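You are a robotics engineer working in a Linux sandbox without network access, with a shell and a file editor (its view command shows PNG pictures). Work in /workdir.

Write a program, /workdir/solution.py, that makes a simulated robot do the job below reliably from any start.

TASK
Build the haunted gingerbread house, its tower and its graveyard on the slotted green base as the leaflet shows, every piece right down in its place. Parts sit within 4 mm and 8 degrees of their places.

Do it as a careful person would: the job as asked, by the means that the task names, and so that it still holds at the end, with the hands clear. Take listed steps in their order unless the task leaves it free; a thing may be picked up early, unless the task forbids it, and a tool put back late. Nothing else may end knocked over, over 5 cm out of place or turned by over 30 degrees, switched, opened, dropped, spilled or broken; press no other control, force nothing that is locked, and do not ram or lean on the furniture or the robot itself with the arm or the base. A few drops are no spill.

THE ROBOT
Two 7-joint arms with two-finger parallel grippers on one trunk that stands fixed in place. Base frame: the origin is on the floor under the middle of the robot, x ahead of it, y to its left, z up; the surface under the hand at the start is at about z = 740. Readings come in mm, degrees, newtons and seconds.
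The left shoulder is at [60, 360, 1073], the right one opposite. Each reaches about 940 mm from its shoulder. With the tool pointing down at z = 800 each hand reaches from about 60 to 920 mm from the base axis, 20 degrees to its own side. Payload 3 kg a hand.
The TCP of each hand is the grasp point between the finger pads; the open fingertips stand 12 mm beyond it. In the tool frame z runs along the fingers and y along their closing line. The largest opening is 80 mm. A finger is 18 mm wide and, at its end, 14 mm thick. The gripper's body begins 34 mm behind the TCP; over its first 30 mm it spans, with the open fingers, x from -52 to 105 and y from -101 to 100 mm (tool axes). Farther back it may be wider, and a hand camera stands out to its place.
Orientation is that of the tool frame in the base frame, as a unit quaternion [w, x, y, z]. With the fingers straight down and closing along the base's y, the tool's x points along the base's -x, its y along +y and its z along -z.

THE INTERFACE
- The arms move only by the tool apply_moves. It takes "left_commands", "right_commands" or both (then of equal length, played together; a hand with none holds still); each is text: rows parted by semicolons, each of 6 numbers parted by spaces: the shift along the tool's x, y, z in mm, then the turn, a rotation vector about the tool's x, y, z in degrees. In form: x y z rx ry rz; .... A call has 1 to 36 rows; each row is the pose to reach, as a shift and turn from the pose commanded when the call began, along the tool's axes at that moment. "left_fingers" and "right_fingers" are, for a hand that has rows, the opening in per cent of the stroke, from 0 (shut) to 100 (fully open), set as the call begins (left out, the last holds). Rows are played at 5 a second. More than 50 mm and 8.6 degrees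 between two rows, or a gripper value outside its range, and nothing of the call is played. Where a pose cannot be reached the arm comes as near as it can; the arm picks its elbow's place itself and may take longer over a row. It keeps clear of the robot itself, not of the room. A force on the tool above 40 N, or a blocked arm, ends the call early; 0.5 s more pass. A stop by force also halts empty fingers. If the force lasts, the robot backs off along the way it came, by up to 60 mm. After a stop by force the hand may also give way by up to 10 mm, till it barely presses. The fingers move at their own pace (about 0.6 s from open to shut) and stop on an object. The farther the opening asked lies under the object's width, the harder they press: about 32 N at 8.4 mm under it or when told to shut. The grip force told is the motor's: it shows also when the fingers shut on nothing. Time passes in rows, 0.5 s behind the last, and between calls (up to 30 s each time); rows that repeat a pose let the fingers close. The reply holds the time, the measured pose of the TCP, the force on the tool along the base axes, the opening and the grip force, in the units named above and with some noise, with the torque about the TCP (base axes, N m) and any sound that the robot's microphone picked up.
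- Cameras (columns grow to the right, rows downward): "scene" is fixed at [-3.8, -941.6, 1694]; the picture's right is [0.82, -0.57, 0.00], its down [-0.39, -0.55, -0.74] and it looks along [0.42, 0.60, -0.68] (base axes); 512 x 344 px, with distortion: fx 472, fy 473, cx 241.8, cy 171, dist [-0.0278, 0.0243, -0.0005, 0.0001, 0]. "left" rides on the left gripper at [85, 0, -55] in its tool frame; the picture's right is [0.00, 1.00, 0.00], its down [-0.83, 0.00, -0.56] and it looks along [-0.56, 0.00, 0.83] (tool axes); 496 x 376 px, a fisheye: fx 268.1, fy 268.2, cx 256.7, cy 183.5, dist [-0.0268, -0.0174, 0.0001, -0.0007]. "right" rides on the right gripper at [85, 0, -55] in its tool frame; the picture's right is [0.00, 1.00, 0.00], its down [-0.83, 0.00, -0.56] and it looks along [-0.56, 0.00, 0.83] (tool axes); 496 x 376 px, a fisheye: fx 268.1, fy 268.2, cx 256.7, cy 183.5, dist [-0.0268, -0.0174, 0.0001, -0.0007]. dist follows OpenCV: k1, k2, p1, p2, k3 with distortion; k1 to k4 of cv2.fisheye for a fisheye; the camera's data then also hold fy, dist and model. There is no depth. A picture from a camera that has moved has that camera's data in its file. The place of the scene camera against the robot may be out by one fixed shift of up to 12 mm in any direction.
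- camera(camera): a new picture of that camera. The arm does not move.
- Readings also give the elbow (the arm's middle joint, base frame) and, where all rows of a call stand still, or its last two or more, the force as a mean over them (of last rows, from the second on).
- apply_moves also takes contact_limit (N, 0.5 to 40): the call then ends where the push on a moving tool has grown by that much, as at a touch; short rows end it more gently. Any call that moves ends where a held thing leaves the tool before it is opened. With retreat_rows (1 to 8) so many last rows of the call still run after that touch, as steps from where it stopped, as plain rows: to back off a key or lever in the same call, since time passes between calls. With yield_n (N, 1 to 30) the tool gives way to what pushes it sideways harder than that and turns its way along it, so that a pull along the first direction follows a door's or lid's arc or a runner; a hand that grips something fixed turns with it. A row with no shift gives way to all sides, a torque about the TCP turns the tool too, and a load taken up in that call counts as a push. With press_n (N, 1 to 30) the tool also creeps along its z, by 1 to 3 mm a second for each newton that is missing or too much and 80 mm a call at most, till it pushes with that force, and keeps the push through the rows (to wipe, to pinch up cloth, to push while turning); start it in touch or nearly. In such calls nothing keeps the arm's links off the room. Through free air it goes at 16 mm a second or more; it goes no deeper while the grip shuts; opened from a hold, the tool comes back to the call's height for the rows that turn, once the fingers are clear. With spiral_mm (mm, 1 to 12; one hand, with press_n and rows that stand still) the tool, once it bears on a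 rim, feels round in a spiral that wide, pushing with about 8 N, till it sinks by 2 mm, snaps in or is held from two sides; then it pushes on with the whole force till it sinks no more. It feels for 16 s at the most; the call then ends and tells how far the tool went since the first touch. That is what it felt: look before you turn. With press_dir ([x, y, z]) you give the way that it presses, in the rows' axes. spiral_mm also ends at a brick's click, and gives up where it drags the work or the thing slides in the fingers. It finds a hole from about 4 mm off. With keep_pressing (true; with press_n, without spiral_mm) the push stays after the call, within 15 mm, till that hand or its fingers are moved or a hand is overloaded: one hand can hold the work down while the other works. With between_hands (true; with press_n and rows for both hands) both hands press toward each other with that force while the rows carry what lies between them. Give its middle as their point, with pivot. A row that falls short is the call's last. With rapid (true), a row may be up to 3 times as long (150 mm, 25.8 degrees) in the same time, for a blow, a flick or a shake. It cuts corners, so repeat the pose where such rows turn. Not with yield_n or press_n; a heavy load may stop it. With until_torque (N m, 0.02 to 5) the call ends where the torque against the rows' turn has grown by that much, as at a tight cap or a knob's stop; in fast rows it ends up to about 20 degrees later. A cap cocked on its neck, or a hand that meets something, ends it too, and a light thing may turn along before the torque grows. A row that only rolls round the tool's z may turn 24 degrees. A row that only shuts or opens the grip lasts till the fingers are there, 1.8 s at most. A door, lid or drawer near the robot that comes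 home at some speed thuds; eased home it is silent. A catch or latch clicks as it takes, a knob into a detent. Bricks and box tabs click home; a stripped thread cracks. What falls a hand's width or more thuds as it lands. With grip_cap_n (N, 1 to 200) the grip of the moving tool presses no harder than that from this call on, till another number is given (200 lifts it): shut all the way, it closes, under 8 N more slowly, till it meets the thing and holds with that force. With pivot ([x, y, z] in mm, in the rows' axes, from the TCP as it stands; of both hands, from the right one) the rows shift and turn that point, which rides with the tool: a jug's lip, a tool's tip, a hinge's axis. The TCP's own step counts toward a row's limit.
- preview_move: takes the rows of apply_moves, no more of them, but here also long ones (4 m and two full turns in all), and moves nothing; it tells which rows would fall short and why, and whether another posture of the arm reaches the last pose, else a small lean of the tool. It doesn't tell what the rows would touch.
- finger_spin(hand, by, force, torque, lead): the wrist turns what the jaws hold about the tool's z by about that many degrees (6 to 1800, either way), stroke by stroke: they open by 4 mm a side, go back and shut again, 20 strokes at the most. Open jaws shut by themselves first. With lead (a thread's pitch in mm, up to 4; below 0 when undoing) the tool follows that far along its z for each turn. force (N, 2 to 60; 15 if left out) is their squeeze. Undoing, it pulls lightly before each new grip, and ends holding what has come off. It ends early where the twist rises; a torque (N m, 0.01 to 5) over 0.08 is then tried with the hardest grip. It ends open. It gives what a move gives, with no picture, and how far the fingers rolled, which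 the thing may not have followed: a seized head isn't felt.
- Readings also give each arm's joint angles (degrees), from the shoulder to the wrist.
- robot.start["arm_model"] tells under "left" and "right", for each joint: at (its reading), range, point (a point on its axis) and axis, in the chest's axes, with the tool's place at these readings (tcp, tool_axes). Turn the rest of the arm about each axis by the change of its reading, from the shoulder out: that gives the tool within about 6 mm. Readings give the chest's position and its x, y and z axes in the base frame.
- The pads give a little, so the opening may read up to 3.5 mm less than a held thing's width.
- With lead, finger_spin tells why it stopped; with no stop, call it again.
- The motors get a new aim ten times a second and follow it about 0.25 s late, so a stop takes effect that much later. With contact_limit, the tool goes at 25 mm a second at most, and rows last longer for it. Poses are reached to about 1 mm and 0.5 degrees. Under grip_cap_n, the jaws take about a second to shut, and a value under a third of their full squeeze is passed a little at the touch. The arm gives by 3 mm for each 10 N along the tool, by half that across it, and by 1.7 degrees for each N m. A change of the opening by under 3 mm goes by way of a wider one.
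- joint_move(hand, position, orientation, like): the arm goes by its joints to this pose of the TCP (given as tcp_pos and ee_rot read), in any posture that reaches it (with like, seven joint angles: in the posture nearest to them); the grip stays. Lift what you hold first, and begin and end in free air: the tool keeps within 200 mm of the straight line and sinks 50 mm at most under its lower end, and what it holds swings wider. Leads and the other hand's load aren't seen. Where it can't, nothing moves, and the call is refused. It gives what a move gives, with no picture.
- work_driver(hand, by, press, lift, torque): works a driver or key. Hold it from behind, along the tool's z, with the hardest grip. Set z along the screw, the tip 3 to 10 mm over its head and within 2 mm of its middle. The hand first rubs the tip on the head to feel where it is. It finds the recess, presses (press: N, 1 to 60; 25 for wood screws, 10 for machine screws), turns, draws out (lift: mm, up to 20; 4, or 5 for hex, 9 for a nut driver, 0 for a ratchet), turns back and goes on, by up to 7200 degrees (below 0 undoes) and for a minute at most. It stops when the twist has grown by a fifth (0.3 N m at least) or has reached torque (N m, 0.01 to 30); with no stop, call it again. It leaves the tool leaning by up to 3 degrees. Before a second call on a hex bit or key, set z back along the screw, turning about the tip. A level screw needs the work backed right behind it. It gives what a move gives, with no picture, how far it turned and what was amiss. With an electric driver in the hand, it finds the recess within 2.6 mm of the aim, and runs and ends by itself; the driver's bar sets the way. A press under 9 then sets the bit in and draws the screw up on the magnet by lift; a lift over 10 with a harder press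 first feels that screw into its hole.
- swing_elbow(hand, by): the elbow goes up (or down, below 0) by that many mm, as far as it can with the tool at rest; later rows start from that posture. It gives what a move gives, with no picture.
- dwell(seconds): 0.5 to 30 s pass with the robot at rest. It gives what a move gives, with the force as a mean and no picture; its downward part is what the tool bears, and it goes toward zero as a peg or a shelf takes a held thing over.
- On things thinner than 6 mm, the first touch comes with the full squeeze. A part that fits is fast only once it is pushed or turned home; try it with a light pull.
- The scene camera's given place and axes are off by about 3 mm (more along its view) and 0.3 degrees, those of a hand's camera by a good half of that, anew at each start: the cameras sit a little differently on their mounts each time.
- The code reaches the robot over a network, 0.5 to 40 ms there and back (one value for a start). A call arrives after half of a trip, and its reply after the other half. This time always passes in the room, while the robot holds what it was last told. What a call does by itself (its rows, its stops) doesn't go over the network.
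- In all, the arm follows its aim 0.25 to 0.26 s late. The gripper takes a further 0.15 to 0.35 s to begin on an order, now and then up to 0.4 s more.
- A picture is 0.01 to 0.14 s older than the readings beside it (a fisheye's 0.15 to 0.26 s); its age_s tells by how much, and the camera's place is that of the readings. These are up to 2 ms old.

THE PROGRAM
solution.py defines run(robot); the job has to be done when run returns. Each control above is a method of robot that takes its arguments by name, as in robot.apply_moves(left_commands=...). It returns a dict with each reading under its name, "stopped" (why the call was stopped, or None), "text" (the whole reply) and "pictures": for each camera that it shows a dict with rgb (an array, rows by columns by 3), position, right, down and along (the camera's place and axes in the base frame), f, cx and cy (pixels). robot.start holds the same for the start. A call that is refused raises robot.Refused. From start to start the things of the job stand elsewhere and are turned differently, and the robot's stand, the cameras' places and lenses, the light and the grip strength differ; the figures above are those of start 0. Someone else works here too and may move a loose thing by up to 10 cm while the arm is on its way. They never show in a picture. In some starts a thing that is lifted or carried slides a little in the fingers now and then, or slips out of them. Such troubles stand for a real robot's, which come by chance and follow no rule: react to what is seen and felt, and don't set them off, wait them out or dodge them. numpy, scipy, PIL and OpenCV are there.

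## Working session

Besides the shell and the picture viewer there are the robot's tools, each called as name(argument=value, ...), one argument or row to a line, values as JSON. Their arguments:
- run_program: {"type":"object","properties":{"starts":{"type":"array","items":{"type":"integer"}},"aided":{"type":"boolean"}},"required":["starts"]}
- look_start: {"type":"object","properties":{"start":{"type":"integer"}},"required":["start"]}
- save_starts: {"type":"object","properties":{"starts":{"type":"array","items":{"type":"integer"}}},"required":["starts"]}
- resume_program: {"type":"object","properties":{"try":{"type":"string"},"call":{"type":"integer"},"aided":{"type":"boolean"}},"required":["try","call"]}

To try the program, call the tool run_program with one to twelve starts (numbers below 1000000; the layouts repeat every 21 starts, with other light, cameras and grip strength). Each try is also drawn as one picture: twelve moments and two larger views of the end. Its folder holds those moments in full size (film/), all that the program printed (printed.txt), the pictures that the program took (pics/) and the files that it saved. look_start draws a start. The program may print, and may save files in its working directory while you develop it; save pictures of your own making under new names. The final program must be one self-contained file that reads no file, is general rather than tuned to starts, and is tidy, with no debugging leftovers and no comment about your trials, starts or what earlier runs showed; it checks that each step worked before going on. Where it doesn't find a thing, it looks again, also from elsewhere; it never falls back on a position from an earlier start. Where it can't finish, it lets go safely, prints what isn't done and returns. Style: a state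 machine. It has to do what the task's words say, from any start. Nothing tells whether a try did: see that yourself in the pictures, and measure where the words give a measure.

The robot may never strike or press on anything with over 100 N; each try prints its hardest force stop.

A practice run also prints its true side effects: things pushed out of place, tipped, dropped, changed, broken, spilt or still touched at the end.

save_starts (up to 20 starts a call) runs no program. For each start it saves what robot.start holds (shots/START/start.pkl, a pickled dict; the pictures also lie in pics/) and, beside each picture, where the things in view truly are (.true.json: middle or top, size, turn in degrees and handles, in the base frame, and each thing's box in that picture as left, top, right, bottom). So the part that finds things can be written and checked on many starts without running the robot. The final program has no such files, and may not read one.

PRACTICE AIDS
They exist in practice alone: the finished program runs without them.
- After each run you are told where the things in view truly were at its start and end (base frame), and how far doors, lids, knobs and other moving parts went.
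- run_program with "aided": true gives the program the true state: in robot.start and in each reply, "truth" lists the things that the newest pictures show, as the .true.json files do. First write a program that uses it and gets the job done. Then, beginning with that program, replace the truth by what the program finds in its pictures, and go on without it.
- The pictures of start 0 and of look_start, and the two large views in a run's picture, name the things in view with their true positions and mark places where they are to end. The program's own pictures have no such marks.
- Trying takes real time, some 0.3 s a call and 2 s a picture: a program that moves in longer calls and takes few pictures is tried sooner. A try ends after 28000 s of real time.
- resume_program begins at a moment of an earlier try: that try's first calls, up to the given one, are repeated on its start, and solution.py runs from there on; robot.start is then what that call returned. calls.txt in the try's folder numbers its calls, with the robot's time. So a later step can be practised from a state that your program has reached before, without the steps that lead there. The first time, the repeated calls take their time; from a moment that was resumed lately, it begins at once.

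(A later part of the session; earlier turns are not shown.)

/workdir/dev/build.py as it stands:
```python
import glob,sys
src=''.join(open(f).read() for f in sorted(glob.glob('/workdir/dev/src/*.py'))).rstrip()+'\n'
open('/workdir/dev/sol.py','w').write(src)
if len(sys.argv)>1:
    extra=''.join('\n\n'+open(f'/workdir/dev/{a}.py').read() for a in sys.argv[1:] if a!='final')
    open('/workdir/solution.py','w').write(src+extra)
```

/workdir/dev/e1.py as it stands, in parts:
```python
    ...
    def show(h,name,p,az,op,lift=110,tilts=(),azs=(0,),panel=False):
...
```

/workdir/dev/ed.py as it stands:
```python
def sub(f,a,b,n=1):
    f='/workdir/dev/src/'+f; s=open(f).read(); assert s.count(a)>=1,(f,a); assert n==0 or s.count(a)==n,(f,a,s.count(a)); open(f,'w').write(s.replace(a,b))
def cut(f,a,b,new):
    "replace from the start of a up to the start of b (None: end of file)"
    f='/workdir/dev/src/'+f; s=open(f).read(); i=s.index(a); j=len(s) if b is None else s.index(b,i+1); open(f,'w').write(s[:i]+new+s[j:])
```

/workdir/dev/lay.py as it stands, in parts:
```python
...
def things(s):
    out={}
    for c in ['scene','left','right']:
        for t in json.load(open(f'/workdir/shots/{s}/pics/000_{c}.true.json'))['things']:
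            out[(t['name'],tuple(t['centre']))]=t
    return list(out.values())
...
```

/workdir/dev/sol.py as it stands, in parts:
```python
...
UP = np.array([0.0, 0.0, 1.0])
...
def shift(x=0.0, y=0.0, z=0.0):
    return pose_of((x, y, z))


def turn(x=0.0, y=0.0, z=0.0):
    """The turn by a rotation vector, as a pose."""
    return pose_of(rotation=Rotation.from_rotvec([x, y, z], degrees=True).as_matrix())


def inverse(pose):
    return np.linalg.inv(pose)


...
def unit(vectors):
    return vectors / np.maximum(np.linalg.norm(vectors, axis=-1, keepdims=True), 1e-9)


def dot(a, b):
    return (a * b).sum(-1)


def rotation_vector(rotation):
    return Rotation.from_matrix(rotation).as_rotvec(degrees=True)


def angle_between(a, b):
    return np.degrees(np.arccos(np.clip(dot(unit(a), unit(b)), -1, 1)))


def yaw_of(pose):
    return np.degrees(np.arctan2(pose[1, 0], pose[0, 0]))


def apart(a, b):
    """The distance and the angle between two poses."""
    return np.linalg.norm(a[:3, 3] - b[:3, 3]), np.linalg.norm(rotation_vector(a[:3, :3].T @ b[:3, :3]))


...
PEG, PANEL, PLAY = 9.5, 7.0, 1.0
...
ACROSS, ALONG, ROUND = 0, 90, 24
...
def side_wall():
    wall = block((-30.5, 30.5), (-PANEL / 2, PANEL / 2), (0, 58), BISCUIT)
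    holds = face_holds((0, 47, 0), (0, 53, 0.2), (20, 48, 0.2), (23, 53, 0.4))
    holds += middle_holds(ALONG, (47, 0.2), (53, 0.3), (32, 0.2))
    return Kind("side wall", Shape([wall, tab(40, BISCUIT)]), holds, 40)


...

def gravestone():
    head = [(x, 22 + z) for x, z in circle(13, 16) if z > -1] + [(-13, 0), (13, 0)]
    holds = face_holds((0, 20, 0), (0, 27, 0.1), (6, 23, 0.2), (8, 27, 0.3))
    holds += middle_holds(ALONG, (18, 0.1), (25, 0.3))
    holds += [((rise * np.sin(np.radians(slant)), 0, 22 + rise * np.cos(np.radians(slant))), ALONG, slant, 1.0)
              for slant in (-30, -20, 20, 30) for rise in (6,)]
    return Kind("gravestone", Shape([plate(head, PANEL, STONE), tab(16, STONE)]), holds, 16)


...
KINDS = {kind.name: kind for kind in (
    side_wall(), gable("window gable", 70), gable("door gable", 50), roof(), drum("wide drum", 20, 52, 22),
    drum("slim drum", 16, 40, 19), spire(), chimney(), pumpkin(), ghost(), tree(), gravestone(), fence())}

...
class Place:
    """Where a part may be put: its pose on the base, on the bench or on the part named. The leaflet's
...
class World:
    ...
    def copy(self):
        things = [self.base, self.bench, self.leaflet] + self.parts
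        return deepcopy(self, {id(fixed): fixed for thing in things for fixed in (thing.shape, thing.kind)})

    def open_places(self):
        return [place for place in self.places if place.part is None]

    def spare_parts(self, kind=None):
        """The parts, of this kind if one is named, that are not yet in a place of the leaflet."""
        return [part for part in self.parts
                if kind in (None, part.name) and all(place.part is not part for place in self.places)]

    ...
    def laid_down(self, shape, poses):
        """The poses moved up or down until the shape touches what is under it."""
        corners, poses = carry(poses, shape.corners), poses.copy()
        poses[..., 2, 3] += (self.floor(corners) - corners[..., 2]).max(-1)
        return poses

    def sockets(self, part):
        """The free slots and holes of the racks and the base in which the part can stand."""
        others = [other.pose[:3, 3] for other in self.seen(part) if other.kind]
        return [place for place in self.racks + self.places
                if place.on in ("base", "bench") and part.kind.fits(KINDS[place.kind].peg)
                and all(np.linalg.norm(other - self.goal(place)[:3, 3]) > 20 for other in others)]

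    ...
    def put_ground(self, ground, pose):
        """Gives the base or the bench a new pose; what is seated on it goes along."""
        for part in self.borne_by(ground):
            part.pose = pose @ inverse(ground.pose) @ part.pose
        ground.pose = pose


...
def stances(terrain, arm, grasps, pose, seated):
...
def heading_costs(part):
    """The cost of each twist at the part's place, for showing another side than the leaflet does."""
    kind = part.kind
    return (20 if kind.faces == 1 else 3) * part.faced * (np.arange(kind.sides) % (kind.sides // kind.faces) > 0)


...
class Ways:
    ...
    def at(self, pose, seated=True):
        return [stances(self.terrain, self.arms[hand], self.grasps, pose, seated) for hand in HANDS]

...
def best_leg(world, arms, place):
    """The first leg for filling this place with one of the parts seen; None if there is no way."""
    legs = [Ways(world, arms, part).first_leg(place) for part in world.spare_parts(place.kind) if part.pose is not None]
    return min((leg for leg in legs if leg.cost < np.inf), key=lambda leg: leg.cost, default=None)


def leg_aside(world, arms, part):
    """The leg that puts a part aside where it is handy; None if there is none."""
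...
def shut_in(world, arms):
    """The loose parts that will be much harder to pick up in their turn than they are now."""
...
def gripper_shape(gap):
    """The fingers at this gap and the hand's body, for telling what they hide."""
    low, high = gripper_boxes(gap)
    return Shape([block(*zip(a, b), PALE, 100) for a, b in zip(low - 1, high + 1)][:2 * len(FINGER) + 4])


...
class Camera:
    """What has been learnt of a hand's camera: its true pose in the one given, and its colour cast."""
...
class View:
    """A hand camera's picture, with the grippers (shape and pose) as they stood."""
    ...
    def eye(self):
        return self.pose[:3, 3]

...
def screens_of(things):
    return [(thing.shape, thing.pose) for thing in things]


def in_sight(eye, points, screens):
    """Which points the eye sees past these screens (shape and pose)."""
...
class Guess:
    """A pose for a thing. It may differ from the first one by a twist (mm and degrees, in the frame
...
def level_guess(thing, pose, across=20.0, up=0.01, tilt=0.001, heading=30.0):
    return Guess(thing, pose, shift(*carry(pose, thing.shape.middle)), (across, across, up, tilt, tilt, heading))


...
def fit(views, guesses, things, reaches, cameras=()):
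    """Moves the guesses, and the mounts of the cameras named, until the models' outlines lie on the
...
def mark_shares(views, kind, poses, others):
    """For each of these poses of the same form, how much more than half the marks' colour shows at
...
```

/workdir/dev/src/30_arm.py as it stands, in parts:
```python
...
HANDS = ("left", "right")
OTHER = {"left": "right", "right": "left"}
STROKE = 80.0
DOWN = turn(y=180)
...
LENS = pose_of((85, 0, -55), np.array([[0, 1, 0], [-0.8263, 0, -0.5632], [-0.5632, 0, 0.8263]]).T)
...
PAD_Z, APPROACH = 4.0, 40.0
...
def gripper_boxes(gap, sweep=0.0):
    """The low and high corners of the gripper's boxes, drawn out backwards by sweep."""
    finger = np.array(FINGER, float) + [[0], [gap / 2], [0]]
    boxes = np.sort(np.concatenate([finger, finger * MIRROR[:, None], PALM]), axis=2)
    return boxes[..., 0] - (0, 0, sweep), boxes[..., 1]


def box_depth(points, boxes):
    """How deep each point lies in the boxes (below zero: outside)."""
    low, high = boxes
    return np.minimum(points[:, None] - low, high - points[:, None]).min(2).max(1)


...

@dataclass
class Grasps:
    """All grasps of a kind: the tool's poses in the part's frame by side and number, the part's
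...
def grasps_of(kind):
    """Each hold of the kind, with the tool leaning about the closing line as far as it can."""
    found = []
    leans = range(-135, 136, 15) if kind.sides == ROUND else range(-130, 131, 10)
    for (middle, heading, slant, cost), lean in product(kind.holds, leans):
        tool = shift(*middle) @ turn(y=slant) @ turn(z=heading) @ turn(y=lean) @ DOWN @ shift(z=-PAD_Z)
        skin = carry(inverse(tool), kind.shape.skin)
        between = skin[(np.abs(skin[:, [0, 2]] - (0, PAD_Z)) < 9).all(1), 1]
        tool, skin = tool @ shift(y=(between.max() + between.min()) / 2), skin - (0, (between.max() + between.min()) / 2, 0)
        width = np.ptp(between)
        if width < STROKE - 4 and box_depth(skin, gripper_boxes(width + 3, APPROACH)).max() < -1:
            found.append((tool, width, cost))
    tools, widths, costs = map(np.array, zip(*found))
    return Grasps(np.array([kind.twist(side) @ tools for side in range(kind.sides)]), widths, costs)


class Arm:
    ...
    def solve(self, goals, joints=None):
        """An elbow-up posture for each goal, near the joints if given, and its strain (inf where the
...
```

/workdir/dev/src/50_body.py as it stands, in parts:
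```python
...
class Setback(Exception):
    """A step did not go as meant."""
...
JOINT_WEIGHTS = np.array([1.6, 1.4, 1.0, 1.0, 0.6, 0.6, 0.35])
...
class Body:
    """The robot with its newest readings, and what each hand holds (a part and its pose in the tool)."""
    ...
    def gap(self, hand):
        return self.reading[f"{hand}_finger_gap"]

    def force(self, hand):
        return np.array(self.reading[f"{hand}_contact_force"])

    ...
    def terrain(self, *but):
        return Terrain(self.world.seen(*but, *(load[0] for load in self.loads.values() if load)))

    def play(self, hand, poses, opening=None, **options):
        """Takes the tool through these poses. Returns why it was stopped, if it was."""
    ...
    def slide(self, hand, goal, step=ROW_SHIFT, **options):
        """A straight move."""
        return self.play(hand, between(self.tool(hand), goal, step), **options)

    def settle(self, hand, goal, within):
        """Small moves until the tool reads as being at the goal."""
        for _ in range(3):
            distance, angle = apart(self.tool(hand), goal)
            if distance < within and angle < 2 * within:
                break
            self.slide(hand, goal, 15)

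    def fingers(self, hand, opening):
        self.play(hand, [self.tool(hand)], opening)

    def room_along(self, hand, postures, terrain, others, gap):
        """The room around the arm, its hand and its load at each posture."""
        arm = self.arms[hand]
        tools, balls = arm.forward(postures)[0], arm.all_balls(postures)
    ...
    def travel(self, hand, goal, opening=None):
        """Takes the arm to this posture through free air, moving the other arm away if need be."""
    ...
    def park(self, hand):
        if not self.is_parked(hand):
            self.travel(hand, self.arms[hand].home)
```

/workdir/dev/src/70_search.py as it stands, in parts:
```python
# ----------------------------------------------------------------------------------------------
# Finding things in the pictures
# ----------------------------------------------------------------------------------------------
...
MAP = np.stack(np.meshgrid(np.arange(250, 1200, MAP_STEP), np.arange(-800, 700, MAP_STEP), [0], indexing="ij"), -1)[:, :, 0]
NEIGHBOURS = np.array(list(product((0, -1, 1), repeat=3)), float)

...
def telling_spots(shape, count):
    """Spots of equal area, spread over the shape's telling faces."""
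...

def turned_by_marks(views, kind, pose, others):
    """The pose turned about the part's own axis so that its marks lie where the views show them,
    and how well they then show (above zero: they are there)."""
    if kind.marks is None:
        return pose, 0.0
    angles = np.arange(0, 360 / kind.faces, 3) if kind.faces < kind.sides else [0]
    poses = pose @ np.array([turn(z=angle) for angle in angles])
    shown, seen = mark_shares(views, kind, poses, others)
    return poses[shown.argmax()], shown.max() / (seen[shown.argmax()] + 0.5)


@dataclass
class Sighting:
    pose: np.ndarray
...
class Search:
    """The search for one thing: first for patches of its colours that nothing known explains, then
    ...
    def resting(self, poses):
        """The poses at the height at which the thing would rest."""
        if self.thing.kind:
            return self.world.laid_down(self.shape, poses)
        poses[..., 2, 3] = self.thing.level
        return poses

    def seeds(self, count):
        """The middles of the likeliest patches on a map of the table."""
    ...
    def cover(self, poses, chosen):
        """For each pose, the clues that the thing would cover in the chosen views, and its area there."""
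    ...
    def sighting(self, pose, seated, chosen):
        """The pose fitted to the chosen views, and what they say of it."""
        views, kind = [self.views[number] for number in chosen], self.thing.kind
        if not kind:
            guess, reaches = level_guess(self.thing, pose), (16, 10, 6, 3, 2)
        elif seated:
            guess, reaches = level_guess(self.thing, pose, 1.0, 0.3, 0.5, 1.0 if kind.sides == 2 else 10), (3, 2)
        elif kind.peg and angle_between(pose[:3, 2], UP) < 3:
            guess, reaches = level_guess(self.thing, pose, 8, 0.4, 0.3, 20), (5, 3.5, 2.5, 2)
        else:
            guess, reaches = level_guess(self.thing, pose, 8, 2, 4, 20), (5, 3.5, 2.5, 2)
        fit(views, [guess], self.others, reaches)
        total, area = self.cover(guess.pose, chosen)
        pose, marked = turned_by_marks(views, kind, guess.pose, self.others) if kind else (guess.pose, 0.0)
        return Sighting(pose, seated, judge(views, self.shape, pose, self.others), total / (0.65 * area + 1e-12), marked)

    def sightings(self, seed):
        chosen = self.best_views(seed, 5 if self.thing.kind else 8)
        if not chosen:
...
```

View /workdir/dev/a.png

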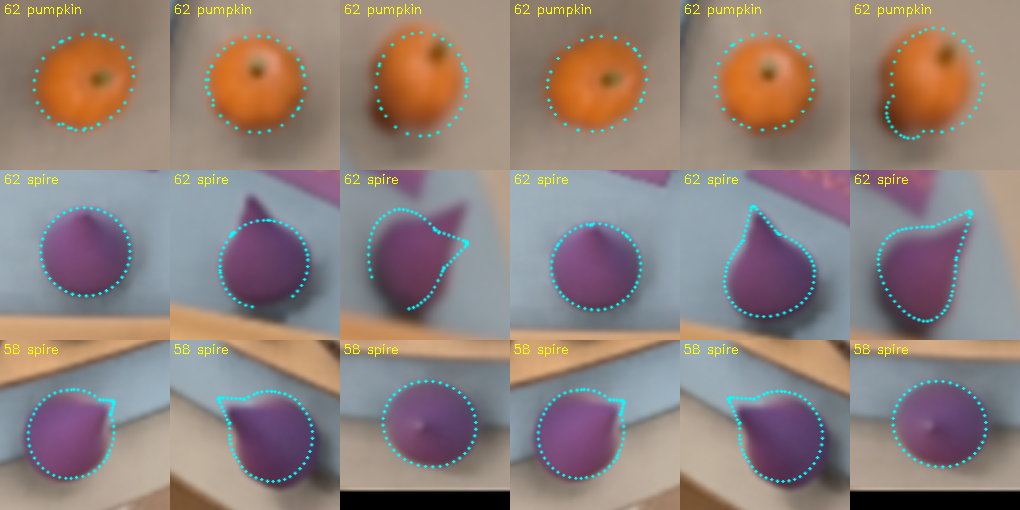

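```bash
cd /workdir/dev; export OMP_NUM_THREADS=1 OPENBLAS_NUM_THREADS=1
python - <<'E'
from ed import *
cut('30_arm.py','    for (middle, heading, slant, cost), lean in','    tools, widths, costs = map','''    for (middle, heading, slant, cost), lean, back in product(kind.holds, leans, (0, 6 if kind.sides == 2 else 4)):
        if back and (abs(lean) < 60 or (kind.sides == 2 and heading == ACROSS)):
            continue
        tool = shift(*middle) @ turn(y=slant) @ turn(z=heading) @ turn(y=lean) @ DOWN @ shift(z=-PAD_Z - back)
        skin = carry(inverse(tool), kind.shape.skin)
        pinched = skin[(np.abs(skin[:, [0, 2]] - (0, PAD_Z)) < 9).all(1), 1]
        width, aside = np.ptp(pinched), (pinched.max() + pinched.min()) / 2
        if width < STROKE - 4 and box_depth(skin - (0, aside, 0), gripper_boxes(width + 3, APPROACH)).max() < -1:
            found.append((tool @ shift(y=aside), width, cost + 0.4 * back))
''')
sub('30_arm.py','''"""Each hold of the kind, with the tool leaning about the closing line as far as it can."""''','''"""Each hold of the kind, with the tool leaning about the closing line as far as it can; from the
    side also with the fingertips alone, as a lying part may need."""''')
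cut('70_search.py','def turned_by_marks','@dataclass\nclass Sighting','''def turned_by_marks(views, kind, pose, others):
    """The pose turned about the part's own axis so that its marks lie where the views show them,
    and how well they then show. Marks that do not show leave the pose as it is."""
    if kind.marks is None:
        return pose, 0.0
    angles = np.arange(-180 / kind.faces, 180 / kind.faces, 2) if kind.faces < kind.sides else [0]
    poses = pose @ np.array([turn(z=angle) for angle in angles])
    shown, seen = mark_shares(views, kind, poses, others)
    marked = shown.max() / (seen[shown.argmax()] + 0.5)
    return poses[shown.argmax()] if marked > MARKED else pose, marked


''')
sub('70_search.py','NEIGHBOURS = ','MARKED = 0.1\nNEIGHBOURS = ')
sub('70_search.py','''        total, area = self.cover(guess.pose, chosen)
        pose, marked = turned_by_marks(views, kind, guess.pose, self.others) if kind else (guess.pose, 0.0)
''','''        pose, marked = turned_by_marks(views, kind, guess.pose, self.others) if kind else (guess.pose, 0.0)
        if kind and not seated:
            pose[2, 3] = max(pose[2, 3], self.resting(pose)[2, 3])
        total, area = self.cover(pose, chosen)
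''')
sub('50_body.py','''    def fingers(self, hand, opening):
        self.play(hand, [self.tool(hand)], opening)
''','''    def fingers(self, hand, opening):
        self.play(hand, [self.tool(hand)], opening)

    def rest(self):
        self.reading = self.robot.dwell(seconds=0.5)
''')
E
cat > src/80_eyes.py <<'E'
# ----------------------------------------------------------------------------------------------
# Looking
# ----------------------------------------------------------------------------------------------

# The right hand's stops for a survey, in the bench's frame (x, y, z, heading); the left's are their mirror images.
SURVEY_STOPS = ((90, -130, 255, -10), (420, -110, 255, 15), (300, 20, 255, 0), (130, 0, 200, 80), (-40, 0, 180, -50))
# Poses of a camera that looks at the origin from one unit away.
OUTLOOKS = np.array([turn(z=heading) @ turn(x=-90 - rise) @ shift(z=-1) @ turn(z=roll)
                     for heading, rise, roll in product(range(0, 360, 20), (22, 38, 55, 75), (180, 135, 225, 90, 270))])
SEARCH_ORDER = ("roof", "spire", "wide drum", "slim drum", "chimney", "pumpkin", "window gable", "door gable",
                "side wall", "tree", "fence", "gravestone", "ghost")
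LIKELY, CLEAR = 0.45, 0.35


class Eyes:
    """Takes pictures with the hands' cameras and keeps the world in step with them."""

    def __init__(self, body):
        self.body, self.world = body, body.world
        self.cameras = {hand: Camera() for hand in HANDS}

    def grippers(self, *hands):
        return [(gripper_shape(round(self.body.gap(hand))), self.body.tool(hand)) for hand in hands]

    def look(self, *hands):
        self.body.rest()
        pictures = [self.body.robot.camera(camera=hand)["pictures"][hand] for hand in hands]
        return [View(picture, self.cameras[hand], self.grippers(*HANDS)) for hand, picture in zip(hands, pictures)]

    def lens(self, hand):
        return self.body.tool(hand) @ LENS

    def outlook(self, hand, spots, distances, others, taken):
        """The cost and the posture of this hand's best view of these spots (places and normals) past the
        other things. It is to look along none of the lines of sight already taken."""
        body, arm, (at, normals) = self.body, self.body.arms[hand], spots
        lenses = np.tile(OUTLOOKS, (len(distances), 1, 1, 1))
        lenses[..., :3, 3] = at.mean(0) + lenses[..., :3, 3] * np.reshape(distances, (-1, 1, 1))
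        lenses = lenses.reshape(-1, 4, 4)
        tools = lenses @ inverse(LENS)
        joints, costs = arm.solve(tools)
        costs += (angle_between(tools[:, :3, 2], -UP) / 60) ** 2 + np.linalg.norm(lenses[:, :3, 3] - at.mean(0), axis=1) / 90
        costs += np.linalg.norm((joints - body.joints(hand)) * JOINT_WEIGHTS, axis=1) / 120
        costs += sum(5 * (lenses[:, :3, 2] @ sight).clip(-1 if body.loads[OTHER[hand]] else 0, 1) ** 2 for sight in taken)
        balls = body.balls(OTHER[hand]) if body.loads[OTHER[hand]] else body.arms[OTHER[hand]].trunk
        screens = screens_of(others) + (self.grippers(OTHER[hand]) if body.loads[OTHER[hand]] else [])
        live = np.nonzero(np.isfinite(costs))[0]
        live = live[body.room_along(hand, joints[live], body.terrain(), balls + (0, 0, 0, 12), STROKE) > 14]
        eyes, which = np.unique(lenses[live, :3, 3].round(), axis=0, return_inverse=True)
        shown = np.array([dot(unit(eye - at), normals).clip(0, 0.6) @ in_sight(eye, at, screens) for eye in eyes])
        if not shown.any():
            return np.inf, None
        costs = costs[live] + 6 * (1 - shown[which.ravel()] / shown.max())
        return costs.min(), joints[live[costs.argmin()]]

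    def move_to_see(self, hands, thing, taken=(), distances=(170, 230), spots=None):
        """Brings the best placed of these hands to where its camera sees the thing, or these spots of it,
        well. Returns that hand, or None."""
        spots = telling_spots(thing.shape, 40) if spots is None else spots
        spots = carry(thing.pose, spots["at"]), spots["normal"] @ thing.pose[:3, :3].T
        outlooks = {hand: self.outlook(hand, spots, distances, self.world.seen(thing), taken) for hand in hands}
        hand = min(hands, key=lambda hand: outlooks[hand][0])
        if outlooks[hand][1] is None:
            return None
        self.body.travel(hand, outlooks[hand][1], STROKE if self.body.gap(hand) < STROKE - 5 else None)
        return hand

    def look_closely(self, thing, views=(), **options):
        """A close view of the thing, if one can be had, from a side that these views do not show it from."""
        taken = [unit(thing.middle - view.eye) for view in views]
        hand = self.move_to_see(HANDS, thing, taken, **options)
        return self.look(hand) if hand else []

    def find_ground(self, thing, views, seeds=1):
        """Searches the views for the base, the bench or the leaflet. Returns whether it was found."""
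        search = Search(views, self.world, thing)
        found = search.best(search.seeds(seeds))
        if found is None or found.worth < CLEAR:
            return False
        if thing.pose is None or thing is self.world.leaflet:
            thing.pose = found.pose
        else:
            self.world.put_ground(thing, found.pose)
        return True

    def follow_ground(self, ground, views):
        """Fits the base or the bench to new views. Returns whether they show it about where it was."""
        for reaches, spread in (((2.5, 1.5), (1.0, 0.3)), ((12, 8, 5, 3, 1.5), (10, 4))):
            guess = level_guess(ground, ground.pose, spread[0], heading=spread[1])
            fit(views, [guess], self.world.seen(), reaches)
            verdict = judge(views, ground.shape, guess.pose, self.world.seen(ground))
            if verdict.edges > 0.55 or verdict.seen < 150:
                self.world.put_ground(ground, guess.pose)
                return True
        return False

    def calibrate(self, views):
        """Fits the base, the bench and the cameras' mounts together."""
        world = self.world
        guesses = [level_guess(ground, ground.pose) for ground in (world.base, world.bench)]
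        fit(views, guesses, world.seen(), (5, 3, 2, 1.5, 1.5), list(self.cameras.values()))
        for guess in guesses:
            world.put_ground(guess.thing, guess.pose)

    def first_sight(self):
        """Finds the base and the bench roughly, from where the hands are or else from above the table."""
        world, body = self.world, self.body
        views = self.look(*HANDS)
        for ahead, aside in ((0, 0), (150, 100), (150, -150)):
            if all(thing.pose is not None or self.find_ground(thing, views) for thing in (world.base, world.bench)):
                return
            for hand, arm in body.arms.items():
                above = shift(430 + ahead, (1 + aside / 360) * arm.shoulder[1] / 1.5, 1120) @ DOWN
                body.travel(hand, arm.solve(above[None])[0][0])
                views += self.look(hand)
        raise Setback("the base or its mat is not to be seen")

    def survey_views(self, aside):
        """Views of the whole bench, from stops that are moved aside by so much."""
        views = []
        for hand, side in zip(HANDS, (-1, 1)):
            stops = [shift(side * (x + aside), y - abs(aside), z) @ turn(z=90 + side * heading) for x, y, z, heading in SURVEY_STOPS]
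            postures, strains = self.body.arms[hand].solve(self.world.bench.pose @ np.array(stops) @ DOWN)
            for joints in postures[np.isfinite(strains)]:
                self.body.travel(hand, joints, STROKE if self.body.gap(hand) < STROKE - 5 else None)
                views += self.look(hand)
            self.body.park(hand)
        return views

    def take(self, part, found):
        part.pose, part.seated, part.doubt = found.pose, found.seated, 0 if found.seated else 1
        part.faced = part.kind.faces < part.kind.sides and (found.marked > MARKED or part.faced)

    def confirm(self, part, views):
        """Fits the part to the views near where it was. Returns whether they show it there."""
        found = Search(views, self.world, part).sighting(part.pose, part.seated, range(len(views)))
        if found.worth > LIKELY:
            self.take(part, found)
        return found.worth > LIKELY

    def search(self, part, views, seeds=None):
        """Searches the views for the part, all over or near the seeds. Returns whether it was found."""
        part.pose, part.seated, part.faced = None, False, False
        search = Search(views, self.world, part)
        found = search.best(search.seeds(5 if part.name == "ghost" else 3) if seeds is None else seeds)
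        if found is not None and found.worth > LIKELY:
            self.take(part, found)
        return part.pose is not None

    def make_sure(self, part, views):
        """Takes close views of a part that a search has found, until they agree with the search."""
        close = []
        for _ in range(4):
            before = part.pose
            close += self.look_closely(part, close)
            if not self.search(part, views + close, None if part.name == "ghost" else [part.middle]):
                if not self.search(part, views + close):
                    return
            same = np.linalg.norm(carry(before, part.shape.middle) - part.middle) < 6
            if same and angle_between(before[:3, 2], part.pose[:3, 2]) < 12:
                break
        self.find_face(part, close)

    def find_face(self, part, views):
        """Looks at a part that has one face from further sides, until that face is seen."""
        views = list(views)
        while part.kind.faces == 1 and not part.faced and len(views) < 4:
            close = self.look_closely(part, views)
            views += close
            if not close or not self.confirm(part, views):
                return

    def survey(self, aside):
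        """Looks the whole bench over and finds the parts that are not in their places yet."""
        world = self.world
        if world.bench.pose is None or world.base.pose is None:
            self.first_sight()
        views = self.survey_views(aside)
        if not (self.find_ground(world.base, views) and self.find_ground(world.bench, views)):
            raise Setback("the base or its mat is not to be seen")
        self.calibrate(views)
        self.find_ground(world.leaflet, views, 3)
        spare = sorted(world.spare_parts(), key=lambda part: SEARCH_ORDER.index(part.name))
        for part in spare:
            racks = [socket for socket in world.sockets(part) if socket.on == "bench" and socket.kind == part.name]
            if part.pose is None and part.kind.sides == 2 and racks:
                part.pose, part.seated = world.goal(racks[0]), True
        doubted = [part for part in spare if part.pose is None or not self.confirm(part, views)]
        for part in doubted:
            part.pose = None
        for part in [part for part in doubted if self.search(part, views)]:
            self.make_sure(part, views)

    def find_again(self, part):
        """Looks for a part around where it was last known to be. Returns whether it was found."""
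        views = []
        for _ in range(2):
            views += self.look_closely(part, views, distances=(300,))
        last = part.pose
        if views and self.search(part, views):
            self.make_sure(part, views)
        return part.pose is not None and part.pose is not last

    def measure_load(self, hand, views):
        """Fits the part in this hand to the views. Returns whether they show it there."""
        part, in_tool = self.body.loads[hand]
        tool, others, best = self.body.tool(hand), self.world.seen(part), (0, None)
        frame = tool @ shift(z=PAD_Z)
        for x, z, swing in [(0, 0, 0)] + list(product((0, -5, 5), (0, 5), (0, -14, 14))):
            first = frame @ shift(x, 0, z) @ turn(y=swing) @ inverse(frame) @ tool @ in_tool
            guess = Guess(part, first, frame, (3, 0.5, 3, 2, 8, 2))
            fit(views, [guess], others, (4, 3, 2, 1.5))
            best = max(best, (judge(views, part.shape, guess.pose, others).edges, guess.pose), key=lambda found: found[0])
            if best[0] > 0.62:
                break
        if best[0] < CLEAR:
            return False
        part.pose, marked = turned_by_marks(views, part.kind, best[1], others)
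        part.faced |= part.kind.faces < part.kind.sides and marked > MARKED
        self.body.loads[hand] = part, inverse(tool) @ part.pose
        return True

    def measure_seat(self, part, views):
        """The pose that the views give a part that was let go in a socket; None if they do not show it there."""
        guess = level_guess(part, part.pose, 2, 2, 2.5, 3)
        others = self.world.seen(part)
        fit(views, [guess], others, (4, 3, 2, 1.5))
        verdict = judge(views, part.shape, guess.pose, others)
        pose, marked = turned_by_marks(views, part.kind, guess.pose, others)
        part.faced |= part.kind.faces < part.kind.sides and marked > MARKED
        return pose if verdict.edges > CLEAR else None


E
cat > src/90_builder.py <<'E'
# ----------------------------------------------------------------------------------------------
# The job
# ----------------------------------------------------------------------------------------------

class State(Enum):
    SURVEY = auto()
    PLAN = auto()
    FIND = auto()
    PICK = auto()
    CARRY = auto()
    INSERT = auto()
    CHECK = auto()
    RECOVER = auto()
    FINISH = auto()
    DONE = auto()


@dataclass
class Aim:
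    """Where the part in the hand is to go: the place, its twist there, the arm's posture and the opening to let go."""
    place: Place
    twist: int
    joints: np.ndarray
    opening: float


# Where a part may wait to be measured, in the frame of its goal.
HOVERS = [(x, y, z) for z in (22, 36, 60, 100) for x, y in ((0, 0), (0, 8), (0, -8), (8, 0), (-8, 0))]
TOUCH, SEATED = 6.0, 2.2
MOST_STEPS = 45


class Builder:
    """The state machine. Each state is a method that returns the next one."""

    def __init__(self, robot):
        self.world = World()
        self.body = Body(robot, self.world)
        self.eyes = Eyes(self.body)
        self.leg = self.aim = self.origin = None
        self.early, self.surveys, self.steps, self.misses = [], 0, Counter(), Counter()

    def run(self):
        state = State.SURVEY
        while state is not State.DONE:
            self.steps[len(self.world.open_places())] += 1
            if max(self.steps.values()) > MOST_STEPS:
                state = State.FINISH
            try:
                state = getattr(self, state.name.lower())()
            except (Setback, self.body.robot.Refused) as setback:
                print(f"{state.name.lower()}: {setback}")
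                state = State.DONE if state is State.FINISH else State.RECOVER
        for place in self.world.open_places():
            print(f"not done: step {place.step}, {place.kind}")

    def survey(self):
        self.surveys += 1
        self.eyes.survey((0, 40, -40)[(self.surveys - 1) % 3])
        self.early = shut_in(self.world, self.body.arms)
        return State.PLAN

    def plan(self):
        world, arms = self.world, self.body.arms
        if not world.open_places():
            return State.FINISH
        while self.early:
            self.leg = leg_aside(world, arms, self.early.pop())
            if self.leg:
                return State.PICK
        self.leg = best_leg(world, arms, world.open_places()[0])
        if self.leg:
            return State.PICK
        self.misses["way"] += 1
        return State.SURVEY if self.misses["way"] < 4 else State.FINISH

    def find(self):
        if self.eyes.find_again(self.leg.part):
            return State.PLAN
        self.leg.part.pose = None
        return State.SURVEY

    def pick(self):
        body, leg = self.body, self.leg
        hand, part, planned = leg.hand, leg.part, leg.part.pose
        hover = planned @ leg.grasp @ shift(z=-APPROACH)
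        body.travel(hand, body.arms[hand].solve(hover[None], leg.joints[None])[0][0], leg.opening)
        if not self.eyes.confirm(part, self.eyes.look(hand)):
            return State.FIND
        distance, angle = apart(planned @ leg.grasp, part.pose @ leg.grasp)
        if distance > 5 or angle > 10:
            return State.PLAN
        tool = part.pose @ leg.grasp
        body.slide(hand, tool @ shift(z=-28))
        if body.slide(hand, tool, 5, contact_limit=TOUCH):
            body.slide(hand, hover)
            print(f"pick: the fingers met something at the {part.name}")
            return State.FIND
        body.settle(hand, tool, 0.7)
        body.fingers(hand, 0)
        if not -5 < body.gap(hand) - leg.width < 3:
            body.fingers(hand, leg.opening)
            body.slide(hand, hover)
            print(f"pick: the fingers did not close on the {part.name}")
            return State.FIND
        in_tool = inverse(body.tool(hand)) @ part.pose
        in_tool[1, 3] = inverse(leg.grasp)[1, 3]
        self.origin = Place(0, part.name, inverse(self.world.bench.pose) @ part.pose, "bench", part.seated)
        body.loads[hand], part.seated, part.doubt, self.aim = (part, in_tool), False, 0, None
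        body.play(hand, [shift(z=z) @ body.tool(hand) for z in (4, 10, 20, APPROACH)])
        self.keep_hold()
        return State.CARRY

    def keep_hold(self):
        """Notes where the part in the hand now is, and checks that it is still there."""
        hand = self.leg.hand
        part, in_tool = self.body.loads[hand]
        part.pose = self.body.tool(hand) @ in_tool
        if self.body.gap(hand) < min(3, self.leg.width - 4):
            raise Setback(f"the {part.name} has left the fingers")

    def goal(self):
        return self.world.goal(self.aim.place) @ self.leg.part.kind.twist(self.aim.twist)

    def take_aim(self):
        """Chooses where and how the part can be let go as it now sits in the fingers."""
        body, leg = self.body, self.leg
        (part, in_tool), arm, terrain = body.loads[leg.hand], body.arms[leg.hand], body.terrain()
        twists = np.arange(part.kind.sides)
        grasps = Grasps(np.array([[part.kind.twist(side) @ inverse(in_tool)] for side in twists]), np.array([leg.width]), np.zeros(1))
        places = [leg.place] * (self.misses[leg.place] % 4 < 3) + self.world.sockets(part) + [self.origin]
        for place in places:
            end = stances(terrain, arm, grasps, self.world.goal(place), place.socket)
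            costs = end.put_cost[:, 0] + np.linalg.norm((end.joints[:, 0] - body.joints(leg.hand)) * JOINT_WEIGHTS, axis=1) / 150
            if place is leg.place:
                costs += 1.5 * (twists != leg.twist) + (heading_costs(part) if place.step else 0)
            if costs.min() < np.inf:
                twist = costs.argmin()
                self.aim = Aim(place, twist, end.joints[twist, 0], end.put_opening[twist, 0])
                return
        raise Setback(f"there is nowhere to put the {part.name} as it is held")

    def hover_posture(self):
        """A posture that holds the part over its goal, with some room around it."""
        body, hand, goal = self.body, self.leg.hand, self.goal()
        level = turn(z=yaw_of(goal))[:3, :3]
        tools = np.array([shift(*(level @ hover)) @ goal @ inverse(body.loads[hand][1]) for hover in HOVERS])
        postures, strains = body.arms[hand].solve(tools, np.tile(self.aim.joints, (len(tools), 1)))
        rooms = body.room_along(hand, postures, body.terrain(), body.arms[OTHER[hand]].trunk, self.leg.width)
        return postures[np.where(np.isfinite(strains), np.minimum(rooms, 5), -np.inf).argmax()]

    def carry(self):
        body, eyes, hand, part = self.body, self.eyes, self.leg.hand, self.leg.part
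        self.take_aim()
        body.travel(hand, self.hover_posture())
        self.keep_hold()
        watcher = eyes.move_to_see([OTHER[hand]], part, [unit(part.middle - eyes.lens(hand)[:3, 3])])
        views = eyes.look(hand, *[watcher] * bool(watcher))
        self.keep_hold()
        ground, below = self.world.ground(self.aim.place), self.world.below(self.aim.place)
        if not eyes.follow_ground(ground, views) and not eyes.find_ground(ground, views):
            raise Setback(f"the {ground.name} is not where it was")
        if below and not eyes.confirm(below.part, views):
            raise Setback(f"the {below.kind} is not in its place")
        if not eyes.measure_load(hand, views):
            raise Setback(f"the {part.name} does not show in the fingers")
        self.take_aim()
        goal = self.goal()
        aside, angle = np.linalg.norm((goal - part.pose)[:2, 3]), apart(goal, part.pose)[1]
        return State.INSERT if aside < 14 and angle < 12 else State.CARRY

    def insert(self):
        body, hand, part, socket = self.body, self.leg.hand, self.leg.part, self.aim.place.socket
        tool = self.goal() @ inverse(body.loads[hand][1])
        hover, above = body.tool(hand), shift(z=PEG + 2.5) @ tool

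        def height():
            return body.tool(hand)[2, 3] - tool[2, 3]

        stopped = body.slide(hand, shift(z=max(height(), PEG + 6)) @ tool, 5, contact_limit=TOUCH)
        stopped = stopped or body.slide(hand, above, 4, contact_limit=TOUCH)
        if not stopped:
            body.settle(hand, above, 0.3)
            body.slide(hand, shift(z=-2) @ tool, 2, contact_limit=TOUCH if socket else 3)
        if socket and SEATED < height() < PEG + 4:
            down = body.tool(hand)[:3, :3].T @ -UP
            body.play(hand, [body.tool(hand)], press_n=9, spiral_mm=3, press_dir=down.round(4).tolist())
        short = height()
        if short > (SEATED if socket else 5):
            body.play(hand, [shift(z=rise) @ body.tool(hand) for rise in np.linspace(0, hover[2, 3] - body.tool(hand)[2, 3], 4)])
            self.misses[self.aim.place] += 1
            raise Setback(f"the {part.name} stopped {short:.0f} mm short")
        self.keep_hold()
        self.let_go(self.aim.opening)
        part.seated = socket
        return State.CHECK

    def let_go(self, opening):
        body, hand = self.body, self.leg.hand
        body.fingers(hand, opening)
        body.loads[hand] = None
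        body.play(hand, [body.tool(hand) @ shift(z=-back) for back in (4, 12, 24, APPROACH)])

    def check(self):
        eyes, part, place = self.eyes, self.leg.part, self.aim.place
        if not place.socket:
            part.doubt = 2
            return State.PLAN
        views = eyes.look(*HANDS)
        eyes.follow_ground(self.world.ground(place), views)
        pose, goal = eyes.measure_seat(part, views), self.goal()
        if pose is None:
            return State.FIND
        part.pose = pose
        if np.linalg.norm((pose - goal)[:3, 3]) > 3 or angle_between(pose[:3, 2], UP) > 5:
            print(f"check: the {part.name} does not sit right")
            part.seated = False
            return State.PLAN
        heading = yaw_of(pose) if part.kind.sides == ROUND else yaw_of(goal)
        part.pose = shift(*pose[:2, 3], goal[2, 3]) @ turn(z=heading)
        if place.step and place.kind == part.name and place is self.world.open_places()[0] and self.faces_right(part, place):
            place.part = part
        return State.PLAN

    def faces_right(self, part, place):
        """Whether a part with one face looks the way that the leaflet shows, or can be turned no better."""
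        if part.kind.faces > 1:
            return True
        self.eyes.find_face(part, [])
        self.misses["face"] += 1
        return not part.faced or self.misses["face"] > 3 or apart(part.pose, self.world.goal(place))[1] < 6

    def recover(self):
        body = self.body
        body.rest()
        if self.leg is None or body.loads[self.leg.hand] is None:
            return State.SURVEY
        try:
            self.keep_hold()
        except Setback:
            body.loads[self.leg.hand] = None
            self.leg.part.pose = self.world.laid_down(self.leg.part.shape, self.leg.part.pose)
            return State.FIND
        return State.CARRY

    def finish(self):
        body = self.body
        for hand in HANDS:
            if body.loads[hand]:
                body.slide(hand, shift(z=-300) @ body.tool(hand), 5, contact_limit=3)
                self.let_go(min(STROKE, self.leg.width + 12))
        for hand in HANDS:
            body.park(hand)
        return State.DONE


def run(robot):
    Builder(robot).run()
E
cat > hooks.py <<'E'
import time, pickle, resource
_T0=time.time(); _LOG=[]; _B=[None]
def _r(a,n=1): return np.round(np.asarray(a,float),n).tolist()
def _tw(a,b):
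    d=inverse(a)@b; return _r(np.r_[d[:3,3],rotation_vector(d[:3,:3])])
def _wrap(cls,name,after):
    f=getattr(cls,name)
    def g(self,*a,**k):
        r=f(self,*a,**k); after(self,r,*a,**k); return r
    setattr(cls,name,g)
def _state(name):
    f=getattr(Builder,name)
    def g(self):
        c=time.process_time(); _B[0]=self
        try: r=f(self); return r
        finally:
            l=self.leg
            print(f"[{self.body.reading['clock']:.0f}s c{_N[0]} p{_N[1]} cpu{time.process_time()-c:.1f}] {name}"+(f" {l.part.name} {l.hand} cost {l.cost:.1f} w{l.width:.0f} lean {angle_between((l.part.pose@l.grasp)[:3,2],-UP):.0f} -> {l.place.on} {l.place.kind} step {l.place.step}" if l and name=='plan' and l.part.pose is not None else ''),flush=True)
            w=self.world
            _LOG.append((name,_N[0],_N[1],[(t.pose,t.seated,t.faced,t.doubt) for t in [w.base,w.bench,w.leaflet]+w.parts],[w.parts.index(p.part) if p.part else None for p in w.places],{h:(c.mount,c.tints) for h,c in self.eyes.cameras.items()} if name=='survey' else None))
            pickle.dump((_LOG,_V),open('log.pkl','wb'))
    setattr(Builder,name,g)
for _n in State:
    if _n is not State.DONE: _state(_n.name.lower())
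_N=[0,0]; _V=[]
class _Robot:
    def __init__(s,r): s.r=r; s.start=r.start; s.Refused=r.Refused
    def __getattr__(s,n):
        def g(**k):
            _N[0]+=1; _N[1]+=n=='camera'
            r=getattr(s.r,n)(**k)
            if n=='apply_moves' and (r['stopped'] or 'spiral_mm' in k):
                h='left' if 'left_commands' in k else 'right'
                print('      stop:',str(r['stopped'])[:70],'F',r[h+'_contact_force'],[v for q,v in r.items() if 'first touch' in q])
            return r
        return g
def _look(self,r,*hands):
    b=self.body; w=self.world
    for h,v in zip(hands,r): _V.append((h,[(b.gap(x),b.tool(x)) for x in HANDS],[t.pose for t in [w.base,w.bench,w.leaflet]+w.parts],self.cameras[h].mount,{x:(w.parts.index(l[0]),l[1]) for x,l in b.loads.items() if l}))
_wrap(Eyes,'look',_look)
_judge=judge; _last=[None]
def judge(views,shape,pose,others):
    _last[0]=_judge(views,shape,pose,others); return _last[0]
def _moved(cls,name,get):
    f=getattr(cls,name)
    def g(self,*a,**k):
        t=get(self,*a); p=None if t.pose is None else t.pose.copy(); r=f(self,*a,**k); q=r if isinstance(r,np.ndarray) else t.pose; v=_last[0]
        print(f"    {name} {t.name}",r is not None and r is not False,_tw(p,q) if p is not None and q is not None else None if q is None else (_r(q[:3,3]),round(angle_between(q[:3,2],UP))),f"e{v.edges:.2f} n{v.seen:.0f}" if v else '', 'faced' if t.faced else '')
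        return r
    setattr(cls,name,g)
for _n in ('follow_ground','confirm','search','measure_seat','find_ground'): _moved(Eyes,_n,lambda s,t,*a:t)
_moved(Eyes,'measure_load',lambda s,h,*a:s.body.loads[h][0])
_wrap(Eyes,'calibrate',lambda s,r,v:print('    mounts',[_tw(np.eye(4),c.mount) for c in s.cameras.values()]))
_lg=Builder.let_go
def _let_go(self,o):
    h=self.leg.hand
    if self.aim: print('    release',_tw(self.goal(),self.leg.part.pose),'F',_r(self.body.force(h)),'gap',self.body.gap(h),'lean %.0f'%angle_between(self.body.tool(h)[:3,2],-UP))
    _lg(self,o)
Builder.let_go=_let_go
def run(robot):
    Builder(_Robot(robot)).run()
    print('real %.0f s, cpu %.0f s, mem %.0f MB'%(time.time()-_T0,time.process_time(),resource.getrusage(0).ru_maxrss/1000))
E
python build.py hooks; python -c "import sol"
(for i in $(seq 1 40); do sleep 15; ps aux --sort=-rss | head -4 | awk '{print $3,$6,$11,$12,$13}'; done > /tmp/ps.txt 2>&1 &)
```

```text
(no output)
```

run_program(
  starts=[64],
)

```text
start 64: the program ran to its end; ended at 642 s after 417 calls; force stops 0; side effects: none; picture: runs/014_start64/film.png
truly, at the start (base frame, mm): slotted garden base middle [580.0, 58.0, 760.0], turned -90.0 degrees; door gable middle [590.0, 273.0, 813.0], turned -90.0 degrees; window gable middle [680.0, 273.0, 813.0], turned -90.0 degrees; side wall middle [535.0, 273.0, 789.0], turned -90.0 degrees; side wall middle [590.0, 378.0, 789.0], turned -90.0 degrees; biscuit tree middle [680.0, 378.0, 805.0], turned -90.0 degrees; fence middle [480.0, 273.0, 775.0], turned -90.0 degrees; fence middle [535.0, 378.0, 775.0], turned -90.0 degrees; gravestone middle [468.0, -137.0, 778.0], turned -90.0 degrees; gravestone middle [468.0, -195.0, 778.0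], turned -90.0 degrees; gravestone middle [468.0, -253.0, 778.0], turned -90.0 degrees; chocolate roof middle [715.0, -279.0, 788.0], turned 114.0 degrees; chimney middle [442.0, -327.0, 769.0], turned -36.0 degrees; wide tower drum middle [536.0, -368.0, 760.0], turned -167.0 degrees; slim tower drum middle [650.0, -165.0, 777.0], turned 95.0 degrees; spire middle [418.0, -132.0, 781.0], turned 53.0 degrees
truly, at the end (base frame, mm): slotted garden base middle [580.0, 58.0, 760.0], turned -90.0 degrees; door gable middle [575.0, 84.0, 817.0], turned -90.0 degrees; side wall middle [611.0, 42.0, 793.0], turned -180.0 degrees; biscuit tree middle [680.0, 378.0, 805.0], turned -90.0 degrees; fence middle [480.0, 273.0, 775.0], turned -90.0 degrees; fence middle [535.0, 378.0, 775.0], turned -90.0 degrees; gravestone middle [468.0, -137.0, 778.0], turned -90.0 degrees; gravestone middle [468.0, -195.0, 778.0], turned -90.0 degrees; gravestone middle [468.0, -253.0, 778.0], turned -90.0 degrees; chocolate roof middle [609.0, 83.0, 859.0], turned -91.0 degrees; chimney middle [442.0, -327.0, 769.0], turned -36.0 degrees; wide tower drum middle [621.0, -14.0, 800.0], turned 24.0 degrees; slim tower drum middle [581.0, -137.0, 780.0], turned 46.0 degrees; spire middle [418.0, -132.0, 781.0], turned 53.0 degrees; meringue ghost middle [729.0, 18.0, 776.0], turned -179.0 degrees; sugar pumpkin middle [723.0, -162.0, 770.0], turned 42.0 degrees
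, 59.6] e0.83 n282 faced
[565s c369 p81 cpu0.2] pick
[565s c369 p81 cpu2.1] plan slim drum right cost 0.0 w32 lean 0 -> wide drum slim drum step 5
    confirm slim drum True [0.0, 0.1, 0.1, 0.2, -0.1, -1.0] e0.83 n295 faced
[580s c379 p82 cpu1.2] pick
    follow_ground bench True [0.2, -2.2, -0.0, -0.0, 0.0, 0.1] e0.91 n740 
    measure_load slim drum True [0.5, 0.6, 0.1, -0.1, 1.2, 2.0] e0.70 n285 faced
[585s c382 p83 cpu1.3] carry
    follow_ground bench True [0.3, 0.6, 0.0, -0.0, -0.0, 0.1] e0.90 n1056 
    measure_load slim drum True [-0.3, 0.7, 0.5, 0.0, 0.1, 0.0] e0.80 n285 faced
[591s c385 p84 cpu1.4] carry
    follow_ground bench True [-0.1, 0.1, 0.0, -0.0, -0.0, 0.1] e0.86 n1039 
    measure_load slim drum True [0.1, 0.6, -0.3, -0.1, -0.2, 0.0] e0.67 n328 faced
[596s c388 p85 cpu1.0] carry
    follow_ground bench True [0.0, 0.6, 0.0, -0.0, -0.0, -0.1] e0.91 n1021 
    measure_load slim drum True [0.5, 0.2, -0.2, -0.4, 0.1, -2.0] e0.68 n329 faced
[600s c391 p86 cpu0.9] carry
    follow_ground bench True [-0.2, 0.4, 0.0, -0.0, -0.0, -0.1] e0.87 n928 
    measure_load slim drum True [0.2, 0.1, 0.5, -0.0, 0.1, 1.9] e0.69 n329 faced
[604s c394 p87 cpu0.9] carry
    follow_ground bench True [0.1, -0.4, 0.0, 0.0, -0.0, 0.1] e0.88 n609 
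    measure_load slim drum True [0.4, -0.2, -0.1, -0.0, -0.3, -0.1] e0.67 n292 faced
[607s c397 p88 cpu0.8] carry
    follow_ground bench True [-0.2, 0.0, 0.0, 0.0, -0.0, 0.0] e0.72 n498 
    measure_load slim drum True [0.4, 0.1, -0.3, 0.3, -0.5, -2.1] e0.67 n292 faced
[610s c400 p89 cpu0.8] carry
    release [0.1, 0.7, 0.3, -0.0, 0.1, -0.4] F [-0.3, -1.5, 3.7] gap 31.5 lean 1
[620s c408 p89 cpu0.0] insert
    follow_ground bench True [-0.0, 0.3, 0.0, 0.0, -0.0, -0.1] e0.75 n950 
    measure_seat slim drum True [0.3, 0.2, 0.2, 0.3, -0.4, 1.9] e0.58 n391 faced
[621s c411 p91 cpu0.2] check
[621s c411 p91 cpu2.5] plan slim drum right cost 0.0 w32 lean 0 -> wide drum slim drum step 5
    confirm slim drum True [-0.4, -1.8, 0.1, -0.1, 0.1, -60.9] e0.83 n285 faced
[633s c415 p92 cpu0.2] pick
[633s c415 p92 cpu2.3] plan slim drum right cost 0.0 w32 lean 0 -> wide drum slim drum step 5
[642s c417 p92 cpu0.2] finish
not done: step 5, slim drum
not done: step 6, spire
not done: step 6, chimney
not done: step 7, pumpkin
not done: step 7, ghost
not done: step 7, tree
not done: step 8, gravestone
not done: step 8, gravestone
not done: step 8, gravestone
not done: step 9, fence
not done: step 9, fence
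real 909 s, cpu 111 s, mem 439 MB
```

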